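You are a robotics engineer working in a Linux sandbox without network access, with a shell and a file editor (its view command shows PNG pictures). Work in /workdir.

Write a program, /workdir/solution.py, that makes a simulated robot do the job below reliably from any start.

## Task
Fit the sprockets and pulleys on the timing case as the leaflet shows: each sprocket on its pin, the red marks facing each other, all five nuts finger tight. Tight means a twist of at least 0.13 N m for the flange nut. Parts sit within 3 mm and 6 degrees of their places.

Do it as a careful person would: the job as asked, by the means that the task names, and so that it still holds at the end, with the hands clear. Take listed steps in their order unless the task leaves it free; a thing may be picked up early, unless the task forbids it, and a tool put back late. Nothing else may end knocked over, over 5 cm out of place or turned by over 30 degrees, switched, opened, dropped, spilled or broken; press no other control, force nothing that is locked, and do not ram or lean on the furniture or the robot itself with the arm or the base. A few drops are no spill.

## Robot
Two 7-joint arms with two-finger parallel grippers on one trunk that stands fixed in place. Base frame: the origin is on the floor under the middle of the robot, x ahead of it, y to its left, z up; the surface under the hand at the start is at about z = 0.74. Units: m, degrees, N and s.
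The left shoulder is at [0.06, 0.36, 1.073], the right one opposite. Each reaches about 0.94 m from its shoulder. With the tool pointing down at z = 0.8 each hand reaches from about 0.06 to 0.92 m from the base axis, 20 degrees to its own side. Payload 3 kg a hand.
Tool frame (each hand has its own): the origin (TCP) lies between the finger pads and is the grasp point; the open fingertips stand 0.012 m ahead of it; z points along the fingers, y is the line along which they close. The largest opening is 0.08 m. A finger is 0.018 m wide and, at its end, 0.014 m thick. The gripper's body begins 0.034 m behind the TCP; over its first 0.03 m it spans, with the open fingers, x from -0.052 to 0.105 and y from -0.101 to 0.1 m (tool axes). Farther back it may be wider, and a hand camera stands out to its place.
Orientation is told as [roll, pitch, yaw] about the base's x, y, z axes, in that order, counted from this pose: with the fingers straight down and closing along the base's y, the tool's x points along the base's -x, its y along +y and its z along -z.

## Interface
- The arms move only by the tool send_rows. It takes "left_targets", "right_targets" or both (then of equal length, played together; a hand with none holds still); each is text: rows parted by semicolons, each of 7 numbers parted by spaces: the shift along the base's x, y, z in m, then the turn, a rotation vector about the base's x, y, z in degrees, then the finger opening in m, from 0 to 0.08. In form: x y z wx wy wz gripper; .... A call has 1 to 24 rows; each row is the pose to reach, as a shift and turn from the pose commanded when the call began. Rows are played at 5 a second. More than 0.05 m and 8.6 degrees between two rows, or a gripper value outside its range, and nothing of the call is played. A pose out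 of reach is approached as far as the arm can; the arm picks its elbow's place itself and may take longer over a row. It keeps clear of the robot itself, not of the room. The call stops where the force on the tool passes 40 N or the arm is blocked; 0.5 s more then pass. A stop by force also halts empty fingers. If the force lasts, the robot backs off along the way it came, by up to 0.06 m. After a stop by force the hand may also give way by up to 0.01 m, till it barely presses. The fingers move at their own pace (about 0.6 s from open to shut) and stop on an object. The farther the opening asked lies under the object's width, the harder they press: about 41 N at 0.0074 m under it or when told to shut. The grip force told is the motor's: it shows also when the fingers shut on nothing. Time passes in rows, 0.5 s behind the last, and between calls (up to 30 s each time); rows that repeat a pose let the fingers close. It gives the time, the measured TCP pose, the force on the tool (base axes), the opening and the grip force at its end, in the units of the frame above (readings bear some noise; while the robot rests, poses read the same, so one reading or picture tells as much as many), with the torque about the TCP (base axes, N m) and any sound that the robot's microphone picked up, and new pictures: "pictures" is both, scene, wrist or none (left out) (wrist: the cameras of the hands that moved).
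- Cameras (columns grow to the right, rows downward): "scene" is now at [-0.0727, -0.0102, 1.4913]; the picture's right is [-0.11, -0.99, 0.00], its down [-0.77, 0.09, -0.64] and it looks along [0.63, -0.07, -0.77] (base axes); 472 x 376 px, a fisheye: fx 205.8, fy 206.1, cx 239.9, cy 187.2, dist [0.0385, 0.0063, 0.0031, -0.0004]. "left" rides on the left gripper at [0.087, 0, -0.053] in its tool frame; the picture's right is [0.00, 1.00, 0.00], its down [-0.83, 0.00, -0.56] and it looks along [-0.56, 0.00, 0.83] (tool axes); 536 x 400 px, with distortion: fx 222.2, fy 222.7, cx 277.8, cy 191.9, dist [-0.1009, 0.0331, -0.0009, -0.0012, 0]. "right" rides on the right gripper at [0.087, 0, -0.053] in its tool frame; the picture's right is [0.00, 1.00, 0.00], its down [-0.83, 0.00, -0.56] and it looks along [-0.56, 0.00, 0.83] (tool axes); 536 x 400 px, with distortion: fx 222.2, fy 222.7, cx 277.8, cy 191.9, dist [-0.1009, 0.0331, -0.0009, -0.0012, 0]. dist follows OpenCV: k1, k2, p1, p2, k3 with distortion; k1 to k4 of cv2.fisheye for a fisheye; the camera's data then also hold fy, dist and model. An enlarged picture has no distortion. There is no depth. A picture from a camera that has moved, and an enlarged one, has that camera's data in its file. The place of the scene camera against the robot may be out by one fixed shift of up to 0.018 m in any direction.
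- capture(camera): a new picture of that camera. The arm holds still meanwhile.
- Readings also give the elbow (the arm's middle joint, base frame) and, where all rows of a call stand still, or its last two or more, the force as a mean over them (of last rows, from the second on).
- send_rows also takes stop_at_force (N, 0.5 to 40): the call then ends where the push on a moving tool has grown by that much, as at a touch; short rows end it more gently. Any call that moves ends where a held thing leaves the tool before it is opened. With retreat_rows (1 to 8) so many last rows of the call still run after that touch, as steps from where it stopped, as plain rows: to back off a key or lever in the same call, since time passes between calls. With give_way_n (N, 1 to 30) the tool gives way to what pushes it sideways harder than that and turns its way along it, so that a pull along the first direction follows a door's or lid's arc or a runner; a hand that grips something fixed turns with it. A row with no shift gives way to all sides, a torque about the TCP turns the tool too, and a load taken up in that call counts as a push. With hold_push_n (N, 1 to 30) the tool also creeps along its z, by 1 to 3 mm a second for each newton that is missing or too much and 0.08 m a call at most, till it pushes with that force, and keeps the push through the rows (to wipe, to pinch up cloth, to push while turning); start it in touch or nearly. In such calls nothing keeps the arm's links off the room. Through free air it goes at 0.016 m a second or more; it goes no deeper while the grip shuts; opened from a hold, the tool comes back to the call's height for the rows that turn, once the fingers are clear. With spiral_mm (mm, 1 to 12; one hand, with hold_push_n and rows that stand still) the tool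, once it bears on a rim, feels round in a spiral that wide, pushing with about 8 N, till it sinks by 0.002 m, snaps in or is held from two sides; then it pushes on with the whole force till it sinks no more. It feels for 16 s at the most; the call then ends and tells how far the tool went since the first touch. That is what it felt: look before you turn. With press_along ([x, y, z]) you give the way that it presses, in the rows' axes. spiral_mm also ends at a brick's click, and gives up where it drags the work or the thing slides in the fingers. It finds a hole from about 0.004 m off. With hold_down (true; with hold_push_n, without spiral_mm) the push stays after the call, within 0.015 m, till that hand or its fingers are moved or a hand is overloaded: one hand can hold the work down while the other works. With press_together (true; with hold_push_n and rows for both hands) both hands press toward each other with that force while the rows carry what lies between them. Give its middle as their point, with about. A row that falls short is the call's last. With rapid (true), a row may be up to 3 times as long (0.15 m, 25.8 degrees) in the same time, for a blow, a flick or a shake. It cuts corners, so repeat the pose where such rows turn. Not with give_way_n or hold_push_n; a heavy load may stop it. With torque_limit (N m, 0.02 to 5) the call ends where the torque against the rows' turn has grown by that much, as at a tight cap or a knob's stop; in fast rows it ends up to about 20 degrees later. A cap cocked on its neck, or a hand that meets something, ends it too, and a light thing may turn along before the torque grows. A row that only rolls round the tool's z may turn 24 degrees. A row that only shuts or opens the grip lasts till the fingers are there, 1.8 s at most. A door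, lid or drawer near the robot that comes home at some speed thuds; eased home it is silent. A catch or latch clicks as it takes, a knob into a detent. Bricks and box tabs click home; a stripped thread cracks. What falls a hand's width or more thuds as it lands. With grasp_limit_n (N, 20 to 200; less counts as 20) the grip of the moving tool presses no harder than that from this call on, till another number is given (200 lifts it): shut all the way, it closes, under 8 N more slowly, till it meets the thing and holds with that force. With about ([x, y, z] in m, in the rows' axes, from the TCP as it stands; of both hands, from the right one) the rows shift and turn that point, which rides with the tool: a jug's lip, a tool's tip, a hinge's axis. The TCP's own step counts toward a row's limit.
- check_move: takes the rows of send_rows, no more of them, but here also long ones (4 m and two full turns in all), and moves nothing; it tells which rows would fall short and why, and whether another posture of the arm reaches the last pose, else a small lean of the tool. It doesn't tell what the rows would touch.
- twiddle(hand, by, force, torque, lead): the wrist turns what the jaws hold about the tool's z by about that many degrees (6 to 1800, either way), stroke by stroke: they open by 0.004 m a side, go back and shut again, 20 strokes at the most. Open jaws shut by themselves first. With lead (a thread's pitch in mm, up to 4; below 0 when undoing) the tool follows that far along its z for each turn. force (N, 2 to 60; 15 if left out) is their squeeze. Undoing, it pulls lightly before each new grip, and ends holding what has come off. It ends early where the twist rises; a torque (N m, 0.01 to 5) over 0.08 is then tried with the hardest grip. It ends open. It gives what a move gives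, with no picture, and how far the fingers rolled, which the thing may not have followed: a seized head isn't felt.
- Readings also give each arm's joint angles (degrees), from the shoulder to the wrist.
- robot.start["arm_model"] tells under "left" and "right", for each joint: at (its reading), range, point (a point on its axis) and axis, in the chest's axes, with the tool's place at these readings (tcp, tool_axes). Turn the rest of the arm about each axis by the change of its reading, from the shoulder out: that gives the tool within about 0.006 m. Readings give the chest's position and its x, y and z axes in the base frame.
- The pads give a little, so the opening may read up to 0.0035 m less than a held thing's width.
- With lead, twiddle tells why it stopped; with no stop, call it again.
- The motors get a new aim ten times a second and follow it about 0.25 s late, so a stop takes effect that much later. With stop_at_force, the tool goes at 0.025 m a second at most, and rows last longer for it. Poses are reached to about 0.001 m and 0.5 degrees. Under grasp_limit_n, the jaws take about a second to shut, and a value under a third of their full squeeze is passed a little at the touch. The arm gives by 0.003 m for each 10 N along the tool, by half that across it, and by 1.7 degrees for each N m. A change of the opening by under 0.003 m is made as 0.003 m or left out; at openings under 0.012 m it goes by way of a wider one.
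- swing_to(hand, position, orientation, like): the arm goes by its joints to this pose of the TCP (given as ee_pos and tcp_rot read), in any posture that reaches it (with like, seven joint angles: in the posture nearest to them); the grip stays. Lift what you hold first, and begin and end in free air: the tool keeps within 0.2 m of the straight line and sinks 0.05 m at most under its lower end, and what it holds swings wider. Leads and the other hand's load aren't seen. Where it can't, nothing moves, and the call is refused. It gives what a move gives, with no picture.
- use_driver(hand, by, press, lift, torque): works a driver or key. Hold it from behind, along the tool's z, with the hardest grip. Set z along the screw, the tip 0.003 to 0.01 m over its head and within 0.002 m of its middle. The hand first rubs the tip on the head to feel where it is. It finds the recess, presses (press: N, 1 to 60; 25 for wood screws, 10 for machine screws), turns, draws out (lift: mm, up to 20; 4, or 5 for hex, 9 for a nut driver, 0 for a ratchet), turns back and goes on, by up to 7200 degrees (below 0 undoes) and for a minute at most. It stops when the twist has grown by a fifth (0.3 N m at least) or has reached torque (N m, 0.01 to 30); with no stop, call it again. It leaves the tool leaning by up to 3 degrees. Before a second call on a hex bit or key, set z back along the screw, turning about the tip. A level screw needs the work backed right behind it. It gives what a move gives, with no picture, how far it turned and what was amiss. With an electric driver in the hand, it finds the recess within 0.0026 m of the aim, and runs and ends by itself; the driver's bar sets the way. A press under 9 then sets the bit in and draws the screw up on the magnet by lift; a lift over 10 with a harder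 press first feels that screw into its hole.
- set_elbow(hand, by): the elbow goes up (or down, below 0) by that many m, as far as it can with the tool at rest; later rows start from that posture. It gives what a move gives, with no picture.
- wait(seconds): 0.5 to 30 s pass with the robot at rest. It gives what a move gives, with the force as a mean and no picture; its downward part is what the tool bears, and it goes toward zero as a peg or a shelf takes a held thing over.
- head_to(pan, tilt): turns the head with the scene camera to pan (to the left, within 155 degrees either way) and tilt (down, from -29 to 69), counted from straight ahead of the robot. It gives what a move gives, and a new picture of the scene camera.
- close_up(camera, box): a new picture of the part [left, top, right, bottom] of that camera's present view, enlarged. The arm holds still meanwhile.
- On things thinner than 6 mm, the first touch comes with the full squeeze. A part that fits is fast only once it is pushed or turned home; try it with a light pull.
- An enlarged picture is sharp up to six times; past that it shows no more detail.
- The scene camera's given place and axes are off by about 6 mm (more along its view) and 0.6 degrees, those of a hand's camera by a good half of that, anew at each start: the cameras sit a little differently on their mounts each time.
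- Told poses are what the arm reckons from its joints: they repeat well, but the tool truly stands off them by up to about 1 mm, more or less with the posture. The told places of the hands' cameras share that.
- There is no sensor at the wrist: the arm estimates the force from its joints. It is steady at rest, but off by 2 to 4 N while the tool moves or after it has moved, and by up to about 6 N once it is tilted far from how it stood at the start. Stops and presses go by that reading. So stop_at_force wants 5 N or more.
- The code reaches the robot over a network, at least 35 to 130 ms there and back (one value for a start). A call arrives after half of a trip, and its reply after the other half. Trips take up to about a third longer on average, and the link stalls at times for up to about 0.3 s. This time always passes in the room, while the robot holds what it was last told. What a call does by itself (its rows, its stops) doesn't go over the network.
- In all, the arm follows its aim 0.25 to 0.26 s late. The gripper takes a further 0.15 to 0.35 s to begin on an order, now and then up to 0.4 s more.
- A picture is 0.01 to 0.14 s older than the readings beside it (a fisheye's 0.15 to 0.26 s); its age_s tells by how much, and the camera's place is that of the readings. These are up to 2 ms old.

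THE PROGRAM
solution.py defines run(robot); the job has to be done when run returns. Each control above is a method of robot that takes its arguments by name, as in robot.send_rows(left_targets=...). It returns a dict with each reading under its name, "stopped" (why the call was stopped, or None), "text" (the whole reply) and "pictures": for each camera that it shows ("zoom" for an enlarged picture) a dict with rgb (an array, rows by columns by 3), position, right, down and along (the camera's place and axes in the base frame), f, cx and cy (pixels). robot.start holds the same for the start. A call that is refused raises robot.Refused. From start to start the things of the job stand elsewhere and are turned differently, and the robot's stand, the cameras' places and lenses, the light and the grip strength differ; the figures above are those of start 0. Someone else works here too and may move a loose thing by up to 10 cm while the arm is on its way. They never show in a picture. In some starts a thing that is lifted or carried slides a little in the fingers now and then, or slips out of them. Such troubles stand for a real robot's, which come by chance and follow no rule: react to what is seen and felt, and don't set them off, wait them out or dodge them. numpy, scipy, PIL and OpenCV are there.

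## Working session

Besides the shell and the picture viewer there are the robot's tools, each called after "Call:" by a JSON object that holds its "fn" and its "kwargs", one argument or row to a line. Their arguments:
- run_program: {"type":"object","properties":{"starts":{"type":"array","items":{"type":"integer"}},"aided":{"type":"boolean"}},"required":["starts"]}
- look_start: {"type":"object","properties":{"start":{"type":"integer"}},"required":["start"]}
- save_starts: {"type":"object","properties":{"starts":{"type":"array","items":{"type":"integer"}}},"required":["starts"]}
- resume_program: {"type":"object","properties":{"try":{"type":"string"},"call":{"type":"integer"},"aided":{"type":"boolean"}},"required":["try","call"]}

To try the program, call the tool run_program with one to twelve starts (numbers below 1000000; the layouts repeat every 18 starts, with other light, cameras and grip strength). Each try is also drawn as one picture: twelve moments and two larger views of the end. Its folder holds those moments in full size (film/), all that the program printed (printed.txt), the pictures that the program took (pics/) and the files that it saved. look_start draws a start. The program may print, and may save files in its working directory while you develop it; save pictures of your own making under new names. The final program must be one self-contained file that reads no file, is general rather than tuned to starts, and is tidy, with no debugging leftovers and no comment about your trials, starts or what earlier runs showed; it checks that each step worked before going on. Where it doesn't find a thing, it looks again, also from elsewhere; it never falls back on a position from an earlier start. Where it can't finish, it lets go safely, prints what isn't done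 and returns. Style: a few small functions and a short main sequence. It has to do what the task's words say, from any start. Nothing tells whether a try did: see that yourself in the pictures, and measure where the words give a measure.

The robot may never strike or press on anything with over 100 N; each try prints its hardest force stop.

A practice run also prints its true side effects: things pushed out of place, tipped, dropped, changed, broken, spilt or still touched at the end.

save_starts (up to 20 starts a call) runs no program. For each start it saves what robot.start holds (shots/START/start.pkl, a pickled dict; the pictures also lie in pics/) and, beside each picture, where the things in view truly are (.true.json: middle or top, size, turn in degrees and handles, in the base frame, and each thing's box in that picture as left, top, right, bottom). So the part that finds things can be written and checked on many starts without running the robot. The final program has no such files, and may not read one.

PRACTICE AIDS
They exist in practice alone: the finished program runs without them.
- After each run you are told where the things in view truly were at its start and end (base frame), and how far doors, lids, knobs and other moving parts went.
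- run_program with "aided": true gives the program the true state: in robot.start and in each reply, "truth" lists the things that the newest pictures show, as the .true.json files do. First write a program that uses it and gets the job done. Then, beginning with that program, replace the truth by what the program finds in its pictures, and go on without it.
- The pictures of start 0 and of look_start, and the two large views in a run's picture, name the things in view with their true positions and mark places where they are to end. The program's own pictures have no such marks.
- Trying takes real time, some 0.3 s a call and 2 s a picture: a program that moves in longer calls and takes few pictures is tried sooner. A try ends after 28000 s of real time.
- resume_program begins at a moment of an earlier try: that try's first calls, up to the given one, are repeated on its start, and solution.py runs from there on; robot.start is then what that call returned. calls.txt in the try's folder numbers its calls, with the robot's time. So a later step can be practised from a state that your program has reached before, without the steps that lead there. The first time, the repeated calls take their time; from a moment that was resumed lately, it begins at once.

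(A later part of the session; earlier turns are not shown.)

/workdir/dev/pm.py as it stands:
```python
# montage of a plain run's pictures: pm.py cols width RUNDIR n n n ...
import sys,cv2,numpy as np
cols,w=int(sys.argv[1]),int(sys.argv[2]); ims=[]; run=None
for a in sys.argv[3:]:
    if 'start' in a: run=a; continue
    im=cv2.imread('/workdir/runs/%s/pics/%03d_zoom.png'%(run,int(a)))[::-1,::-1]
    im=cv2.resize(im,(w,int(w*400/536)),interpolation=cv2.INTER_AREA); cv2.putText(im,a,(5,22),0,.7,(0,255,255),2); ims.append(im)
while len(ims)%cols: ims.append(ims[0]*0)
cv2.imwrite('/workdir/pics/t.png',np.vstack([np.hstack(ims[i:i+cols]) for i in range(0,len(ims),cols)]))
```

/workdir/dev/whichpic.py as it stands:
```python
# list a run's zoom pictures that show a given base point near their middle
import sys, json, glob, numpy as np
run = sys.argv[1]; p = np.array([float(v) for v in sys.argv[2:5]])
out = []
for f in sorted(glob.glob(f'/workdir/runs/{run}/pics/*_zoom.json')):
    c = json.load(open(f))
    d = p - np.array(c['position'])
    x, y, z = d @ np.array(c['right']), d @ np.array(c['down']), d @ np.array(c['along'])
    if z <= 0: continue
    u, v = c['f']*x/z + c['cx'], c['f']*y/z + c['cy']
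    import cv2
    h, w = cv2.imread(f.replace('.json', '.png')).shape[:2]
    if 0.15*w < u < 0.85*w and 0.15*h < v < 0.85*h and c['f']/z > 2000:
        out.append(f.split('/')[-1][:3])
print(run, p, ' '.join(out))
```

Call:
{"fn": "run_program", "kwargs": {
  "starts": [282,283,284,285,286,287]
}}

```text
start 282: the program ran to its end; ended at 1781 s after 672 calls; force stops 0; side effects: none; picture: runs/055_start282/film.png
truly, at the start (base frame, m): drive pin middle [0.549, 0.344, 0.752], turned -27.0 degrees; cam sprocket middle [0.484, 0.127, 0.755], turned -122.0 degrees; sprocket washer middle [0.774, 0.192, 0.756], turned -90.0 degrees; drive pin middle [0.901, 0.262, 0.752], turned 128.0 degrees; cam sprocket middle [0.66, 0.127, 0.755], turned -88.0 degrees; sprocket washer middle [0.773, 0.136, 0.756], turned -90.0 degrees; crank sprocket middle [0.578, -0.33, 0.753], turned 133.0 degrees; belt guide middle [0.784, -0.491, 0.756], turned -106.0 degrees; idler pulley middle [0.498, -0.224, 0.753], turned -53.0 degrees; tensioner pulley middle [0.92, -0.421, 0.753], turned 47.0 degrees; flange nut middle [0.723, -0.364, 0.746], turned 180.0 degrees; flange nut middle [0.699, -0.308, 0.746], turned 87.0 degrees; flange nut middle [0.768, -0.378, 0.746], turned -32.0 degrees; flange nut middle [0.7, -0.596, 0.746], turned 87.0 degrees; flange nut middle [0.595, -0.427, 0.746], turned -152.0 degrees; pin rack middle [0.6, 0.245, 0.748], turned -90.0 degrees
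truly, at the end (base frame, m): drive pin middle [0.619, -0.037, 0.768], turned 150.0 degrees; cam sprocket middle [0.603, -0.037, 0.783], turned 2.0 degrees; sprocket washer middle [0.604, -0.037, 0.8], turned -110.0 degrees; drive pin middle [0.701, -0.037, 0.768], turned 60.0 degrees; cam sprocket middle [0.717, -0.037, 0.783], turned -178.0 degrees; sprocket washer middle [0.717, -0.037, 0.8], turned -91.0 degrees; crank sprocket middle [0.66, -0.262, 0.781], turned -88.0 degrees; belt guide middle [0.661, -0.262, 0.796], turned -87.0 degrees; idler pulley middle [0.726, -0.167, 0.781], turned -53.0 degrees; tensioner pulley middle [0.594, -0.154, 0.781], turned 66.0 degrees; flange nut middle [0.603, -0.037, 0.809], turned -146.0 degrees; flange nut middle [0.717, -0.037, 0.809], turned 116.0 degrees; flange nut middle [0.66, -0.262, 0.804], turned -46.0 degrees; flange nut middle [0.726, -0.167, 0.801], turned 100.0 degrees; flange nut middle [0.594, -0.154, 0.801], turned -130.0 degrees
crank sprocket at the crank stud: the right hand was stopped: stopped in row 6 (right hand): the held thing left the tool; the commanded pose is now the measured one
idler pulley at the idler stud: the fingers did not get hold of it

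start 283: the program ran to its end; ended at 1648 s after 595 calls; force stops 0; side effects: none; picture: runs/055_start283/film.png
truly, at the start (base frame, m): drive pin middle [0.528, 0.113, 0.752], turned 74.0 degrees; cam sprocket middle [0.428, 0.239, 0.755], turned -163.0 degrees; sprocket washer middle [0.681, 0.402, 0.756], turned -87.0 degrees; drive pin middle [0.555, 0.268, 0.752], turned 180.0 degrees; cam sprocket middle [0.806, 0.421, 0.755], turned 119.0 degrees; sprocket washer middle [0.684, 0.346, 0.756], turned -87.0 degrees; crank sprocket middle [0.618, -0.118, 0.753], turned 67.0 degrees; belt guide middle [0.779, -0.284, 0.756], turned -91.0 degrees; idler pulley middle [0.697, -0.406, 0.753], turned 107.0 degrees; tensioner pulley middle [0.436, -0.243, 0.753], turned 83.0 degrees; flange nut middle [0.868, -0.176, 0.746], turned 90.0 degrees; flange nut middle [0.488, -0.025, 0.746], turned -81.0 degrees; flange nut middle [0.665, -0.179, 0.746], turned 105.0 degrees; flange nut middle [0.649, -0.275, 0.746], turned 49.0 degrees; flange nut middle [0.789, -0.17, 0.746], turned -32.0 degrees; washer rest middle [0.682, 0.374, 0.747], turned -87.0 degrees
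truly, at the end (base frame, m): drive pin middle [0.619, 0.163, 0.768], turned -78.0 degrees; cam sprocket middle [0.603, 0.163, 0.783], turned 1.0 degrees; sprocket washer middle [0.604, 0.163, 0.8], turned -107.0 degrees; drive pin middle [0.701, 0.163, 0.768], turned -167.0 degrees; cam sprocket middle [0.717, 0.163, 0.783], turned 180.0 degrees; sprocket washer middle [0.718, 0.163, 0.8], turned -58.0 degrees; crank sprocket middle [0.66, -0.062, 0.781], turned -90.0 degrees; belt guide middle [0.66, -0.061, 0.796], turned -72.0 degrees; idler pulley middle [0.726, 0.033, 0.781], turned 137.0 degrees; tensioner pulley middle [0.594, 0.046, 0.781], turned 104.0 degrees; flange nut middle [0.726, 0.033, 0.801], turned 60.0 degrees; flange nut middle [0.717, 0.163, 0.809], turned -126.0 degrees; flange nut middle [0.603, 0.163, 0.809], turned 64.0 degrees; flange nut middle [0.594, 0.046, 0.801], turned 70.0 degrees; flange nut middle [0.66, -0.062, 0.804], turned -15.0 degrees; pin rack middle [0.6, 0.445, 0.748], turned -90.0 degrees

start 284: the program ran to its end; ended at 1721 s after 635 calls; force stops 0; side effects: none; picture: runs/055_start284/film.png
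truly, at the start (base frame, m): drive pin middle [0.583, 0.292, 0.752], turned -11.0 degrees; cam sprocket middle [0.428, 0.187, 0.755], turned 151.0 degrees; sprocket washer middle [0.79, 0.488, 0.756], turned -104.0 degrees; drive pin middle [0.549, 0.363, 0.752], turned 60.0 degrees; cam sprocket middle [0.72, 0.277, 0.755], turned 38.0 degrees; sprocket washer middle [0.777, 0.433, 0.756], turned -104.0 degrees; crank sprocket middle [0.534, -0.408, 0.753], turned -177.0 degrees; belt guide middle [0.833, -0.286, 0.756], turned -101.0 degrees; idler pulley middle [0.694, -0.444, 0.753], turned -13.0 degrees; tensioner pulley middle [0.74, -0.139, 0.753], turned -34.0 degrees; flange nut middle [0.628, -0.276, 0.746], turned 99.0 degrees; flange nut middle [0.75, -0.219, 0.746], turned -4.0 degrees; flange nut middle [0.515, -0.32, 0.746], turned 114.0 degrees; flange nut middle [0.589, -0.086, 0.746], turned -106.0 degrees; flange nut middle [0.729, -0.285, 0.746], turned -37.0 degrees; pin rack middle [0.6, 0.445, 0.748], turned -90.0 degrees
truly, at the end (base frame, m): drive pin middle [0.701, 0.163, 0.768], turned 0.0 degrees; cam sprocket middle [0.603, 0.163, 0.783], turned 0.0 degrees; sprocket washer middle [0.603, 0.163, 0.8], turned -133.0 degrees; drive pin middle [0.619, 0.163, 0.768], turned -124.0 degrees; cam sprocket middle [0.717, 0.163, 0.783], turned 179.0 degrees; sprocket washer middle [0.717, 0.163, 0.8], turned -163.0 degrees; crank sprocket middle [0.66, -0.062, 0.781], turned -89.0 degrees; belt guide middle [0.661, -0.062, 0.796], turned -91.0 degrees; idler pulley middle [0.726, 0.033, 0.781], turned 27.0 degrees; tensioner pulley middle [0.594, 0.046, 0.781], turned 6.0 degrees; flange nut middle [0.66, -0.062, 0.804], turned 106.0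 degrees; flange nut middle [0.603, 0.163, 0.809], turned -6.0 degrees; flange nut middle [0.726, 0.033, 0.801], turned 119.0 degrees; flange nut middle [0.717, 0.163, 0.809], turned -4.0 degrees; flange nut middle [0.594, 0.046, 0.801], turned 10.0 degrees; pin rack middle [0.6, 0.445, 0.748], turned -90.0 degrees
cam sprocket at the near cam stud: the fingers did not get hold of it
cam sprocket at the near cam stud: it is not where it was seen

start 285: the program ran to its end; ended at 1664 s after 626 calls; force stops 2, the hardest at 40 N; side effects: none; picture: runs/055_start285/film.png
truly, at the start (base frame, m): drive pin middle [0.616, 0.441, 0.752], turned 96.0 degrees; cam sprocket middle [0.497, 0.219, 0.755], turned 163.0 degrees; sprocket washer middle [0.674, 0.39, 0.756], turned -85.0 degrees; drive pin middle [0.807, 0.09, 0.752], turned -28.0 degrees; cam sprocket middle [0.798, 0.263, 0.755], turned -94.0 degrees; sprocket washer middle [0.679, 0.334, 0.756], turned -85.0 degrees; crank sprocket middle [0.773, -0.284, 0.753], turned -93.0 degrees; belt guide middle [0.882, -0.381, 0.756], turned -122.0 degrees; idler pulley middle [0.565, -0.26, 0.753], turned 73.0 degrees; tensioner pulley middle [0.655, -0.505, 0.753], turned 173.0 degrees; flange nut middle [0.609, -0.187, 0.746], turned 147.0 degrees; flange nut middle [0.71, -0.433, 0.746], turned -113.0 degrees; flange nut middle [0.656, -0.392, 0.746], turned -14.0 degrees; flange nut middle [0.497, -0.146, 0.746], turned 101.0 degrees; flange nut middle [0.611, -0.36, 0.746], turned 129.0 degrees; guide rest middle [0.882, -0.381, 0.747], turned -122.0 degrees
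truly, at the end (base frame, m): drive pin middle [0.619, 0.063, 0.768], turned -83.0 degrees; cam sprocket middle [0.603, 0.063, 0.783], turned -2.0 degrees; sprocket washer middle [0.603, 0.062, 0.8], turned -115.0 degrees; drive pin middle [0.701, 0.063, 0.768], turned -9.0 degrees; cam sprocket middle [0.717, 0.063, 0.783], turned -179.0 degrees; sprocket washer middle [0.717, 0.062, 0.8], turned -66.0 degrees; crank sprocket middle [0.66, -0.162, 0.781], turned -88.0 degrees; belt guide middle [0.66, -0.161, 0.796], turned -123.0 degrees; idler pulley middle [0.726, -0.067, 0.781], turned 83.0 degrees; tensioner pulley middle [0.594, -0.054, 0.781], turned -139.0 degrees; flange nut middle [0.717, 0.063, 0.809], turned -111.0 degrees; flange nut middle [0.726, -0.067, 0.801], turned -69.0 degrees; flange nut middle [0.594, -0.054, 0.801], turned 0.0 degrees; flange nut middle [0.603, 0.063, 0.809], turned 110.0 degrees; flange nut middle [0.66, -0.162, 0.804], turned 150.0 degrees
tensioner pulley at the tensioner stud: the fingers did not get hold of it

start 286: the program ran to its end; ended at 1631 s after 603 calls; force stops 0; side effects: none; picture: runs/055_start286/film.png
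truly, at the start (base frame, m): drive pin middle [0.69, 0.276, 0.752], turned -86.0 degrees; cam sprocket middle [0.477, 0.299, 0.755], turned 118.0 degrees; sprocket washer middle [0.688, 0.516, 0.756], turned -103.0 degrees; drive pin middle [0.445, 0.438, 0.752], turned -21.0 degrees; cam sprocket middle [0.789, 0.378, 0.755], turned -5.0 degrees; sprocket washer middle [0.676, 0.461, 0.756], turned -103.0 degrees; crank sprocket middle [0.497, -0.209, 0.753], turned -163.0 degrees; belt guide middle [0.753, -0.185, 0.756], turned -63.0 degrees; idler pulley middle [0.766, -0.063, 0.753], turned -103.0 degrees; tensioner pulley middle [0.471, -0.038, 0.753], turned -3.0 degrees; flange nut middle [0.554, -0.103, 0.746], turned -171.0 degrees; flange nut middle [0.813, -0.416, 0.746], turned 145.0 degrees; flange nut middle [0.749, -0.315, 0.746], turned -106.0 degrees; flange nut middle [0.654, -0.203, 0.746], turned -75.0 degrees; flange nut middle [0.675, -0.403, 0.746], turned 44.0 degrees; guide rest middle [0.753, -0.185, 0.747], turned -63.0 degrees
truly, at the end (base frame, m): drive pin middle [0.701, 0.163, 0.768], turned -75.0 degrees; cam sprocket middle [0.603, 0.163, 0.783], turned -1.0 degrees; sprocket washer middle [0.604, 0.162, 0.8], turned -132.0 degrees; drive pin middle [0.619, 0.163, 0.768], turned 149.0 degrees; cam sprocket middle [0.717, 0.162, 0.783], turned -180.0 degrees; sprocket washer middle [0.717, 0.163, 0.8], turned -173.0 degrees; crank sprocket middle [0.66, -0.062, 0.781], turned -87.0 degrees; belt guide middle [0.661, -0.062, 0.796], turned -53.0 degrees; idler pulley middle [0.726, 0.033, 0.781], turned -53.0 degrees; tensioner pulley middle [0.594, 0.046, 0.781], turned -3.0 degrees; flange nut middle [0.717, 0.163, 0.809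], turned 168.0 degrees; flange nut middle [0.726, 0.033, 0.801], turned -160.0 degrees; flange nut middle [0.66, -0.062, 0.804], turned -80.0 degrees; flange nut middle [0.603, 0.163, 0.809], turned -121.0 degrees; flange nut middle [0.594, 0.046, 0.801], turned 69.0 degrees; pin rack middle [0.6, 0.445, 0.748], turned -90.0 degrees
flange nut at the idler stud: the right hand was stopped: stopped in row 4 (right hand): the held thing left the tool; the commanded pose is now the measured one

start 287: the program ran to its end; ended at 1798 s after 641 calls; force stops 0; side effects: none; picture: runs/055_start287/film.png
truly, at the start (base frame, m): drive pin middle [0.612, 0.426, 0.752], turned -122.0 degrees; cam sprocket middle [0.473, 0.224, 0.755], turned 90.0 degrees; sprocket washer middle [0.745, 0.414, 0.756], turned -96.0 degrees; drive pin middle [0.74, 0.533, 0.752], turned -93.0 degrees; cam sprocket middle [0.7, 0.227, 0.755], turned -56.0 degrees; sprocket washer middle [0.739, 0.359, 0.756], turned -96.0 degrees; crank sprocket middle [0.631, -0.221, 0.753], turned -13.0 degrees; belt guide middle [0.729, -0.386, 0.756], turned -95.0 degrees; idler pulley middle [0.543, -0.353, 0.753], turned 67.0 degrees; tensioner pulley middle [0.912, -0.291, 0.753], turned -59.0 degrees; flange nut middle [0.689, -0.158, 0.746], turned 175.0 degrees; flange nut middle [0.492, -0.091, 0.746], turned -162.0 degrees; flange nut middle [0.724, -0.494, 0.746], turned 120.0 degrees; flange nut middle [0.731, 0.002, 0.746], turned 77.0 degrees; flange nut middle [0.61, -0.312, 0.746], turned -86.0 degrees; guide rest middle [0.729, -0.386, 0.747], turned -95.0 degrees
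truly, at the end (base frame, m): drive pin middle [0.651, 0.113, 0.768], turned -124.0 degrees; cam sprocket middle [0.553, 0.113, 0.783], turned -3.0 degrees; sprocket washer middle [0.554, 0.113, 0.8], turned -127.0 degrees; drive pin middle [0.569, 0.113, 0.768], turned 78.0 degrees; cam sprocket middle [0.667, 0.113, 0.783], turned -178.0 degrees; sprocket washer middle [0.668, 0.113, 0.8], turned -166.0 degrees; crank sprocket middle [0.61, -0.112, 0.781], turned -88.0 degrees; belt guide middle [0.61, -0.111, 0.796], turned -74.0 degrees; idler pulley middle [0.676, -0.017, 0.781], turned 97.0 degrees; tensioner pulley middle [0.544, -0.004, 0.781], turned -19.0 degrees; flange nut middle [0.553, 0.113, 0.809], turned 58.0 degrees; flange nut middle [0.667, 0.113, 0.809], turned 168.0 degrees; flange nut middle [0.676, -0.017, 0.801], turned -180.0 degrees; flange nut middle [0.61, -0.112, 0.804], turned 89.0 degrees; flange nut middle [0.544, -0.004, 0.801], turned -50.0 degrees; pin rack middle [0.55, 0.395, 0.748], turned -90.0 degrees
cam sprocket at the near cam stud: the fingers did not get hold of it
```

```bash
cd /workdir && cmp solution.py runs/055_start287/solution.py && echo "final file = the one run"; a=$(python3 dev/whichpic.py 054_start279 0.553 0.163 0.809 | awk '{print $NF}'); b=$(python3 dev/whichpic.py 054_start272 0.553 0.113 0.809 | awk '{print $NF}'); echo $a $b; python3 dev/pm.py 2 600 054_start279 $a 054_start272 $b
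```

```text
final file = the one run
427 454
```

View /workdir/pics/t.png

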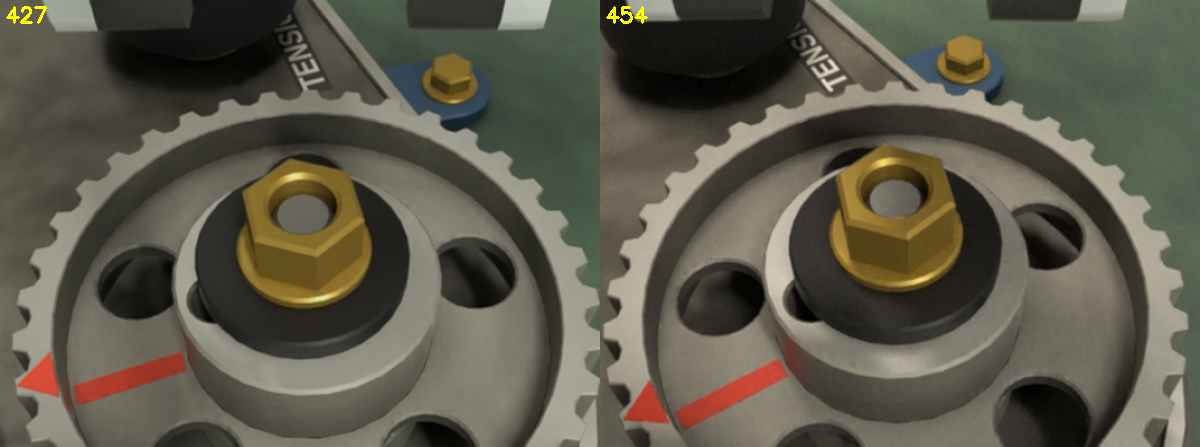

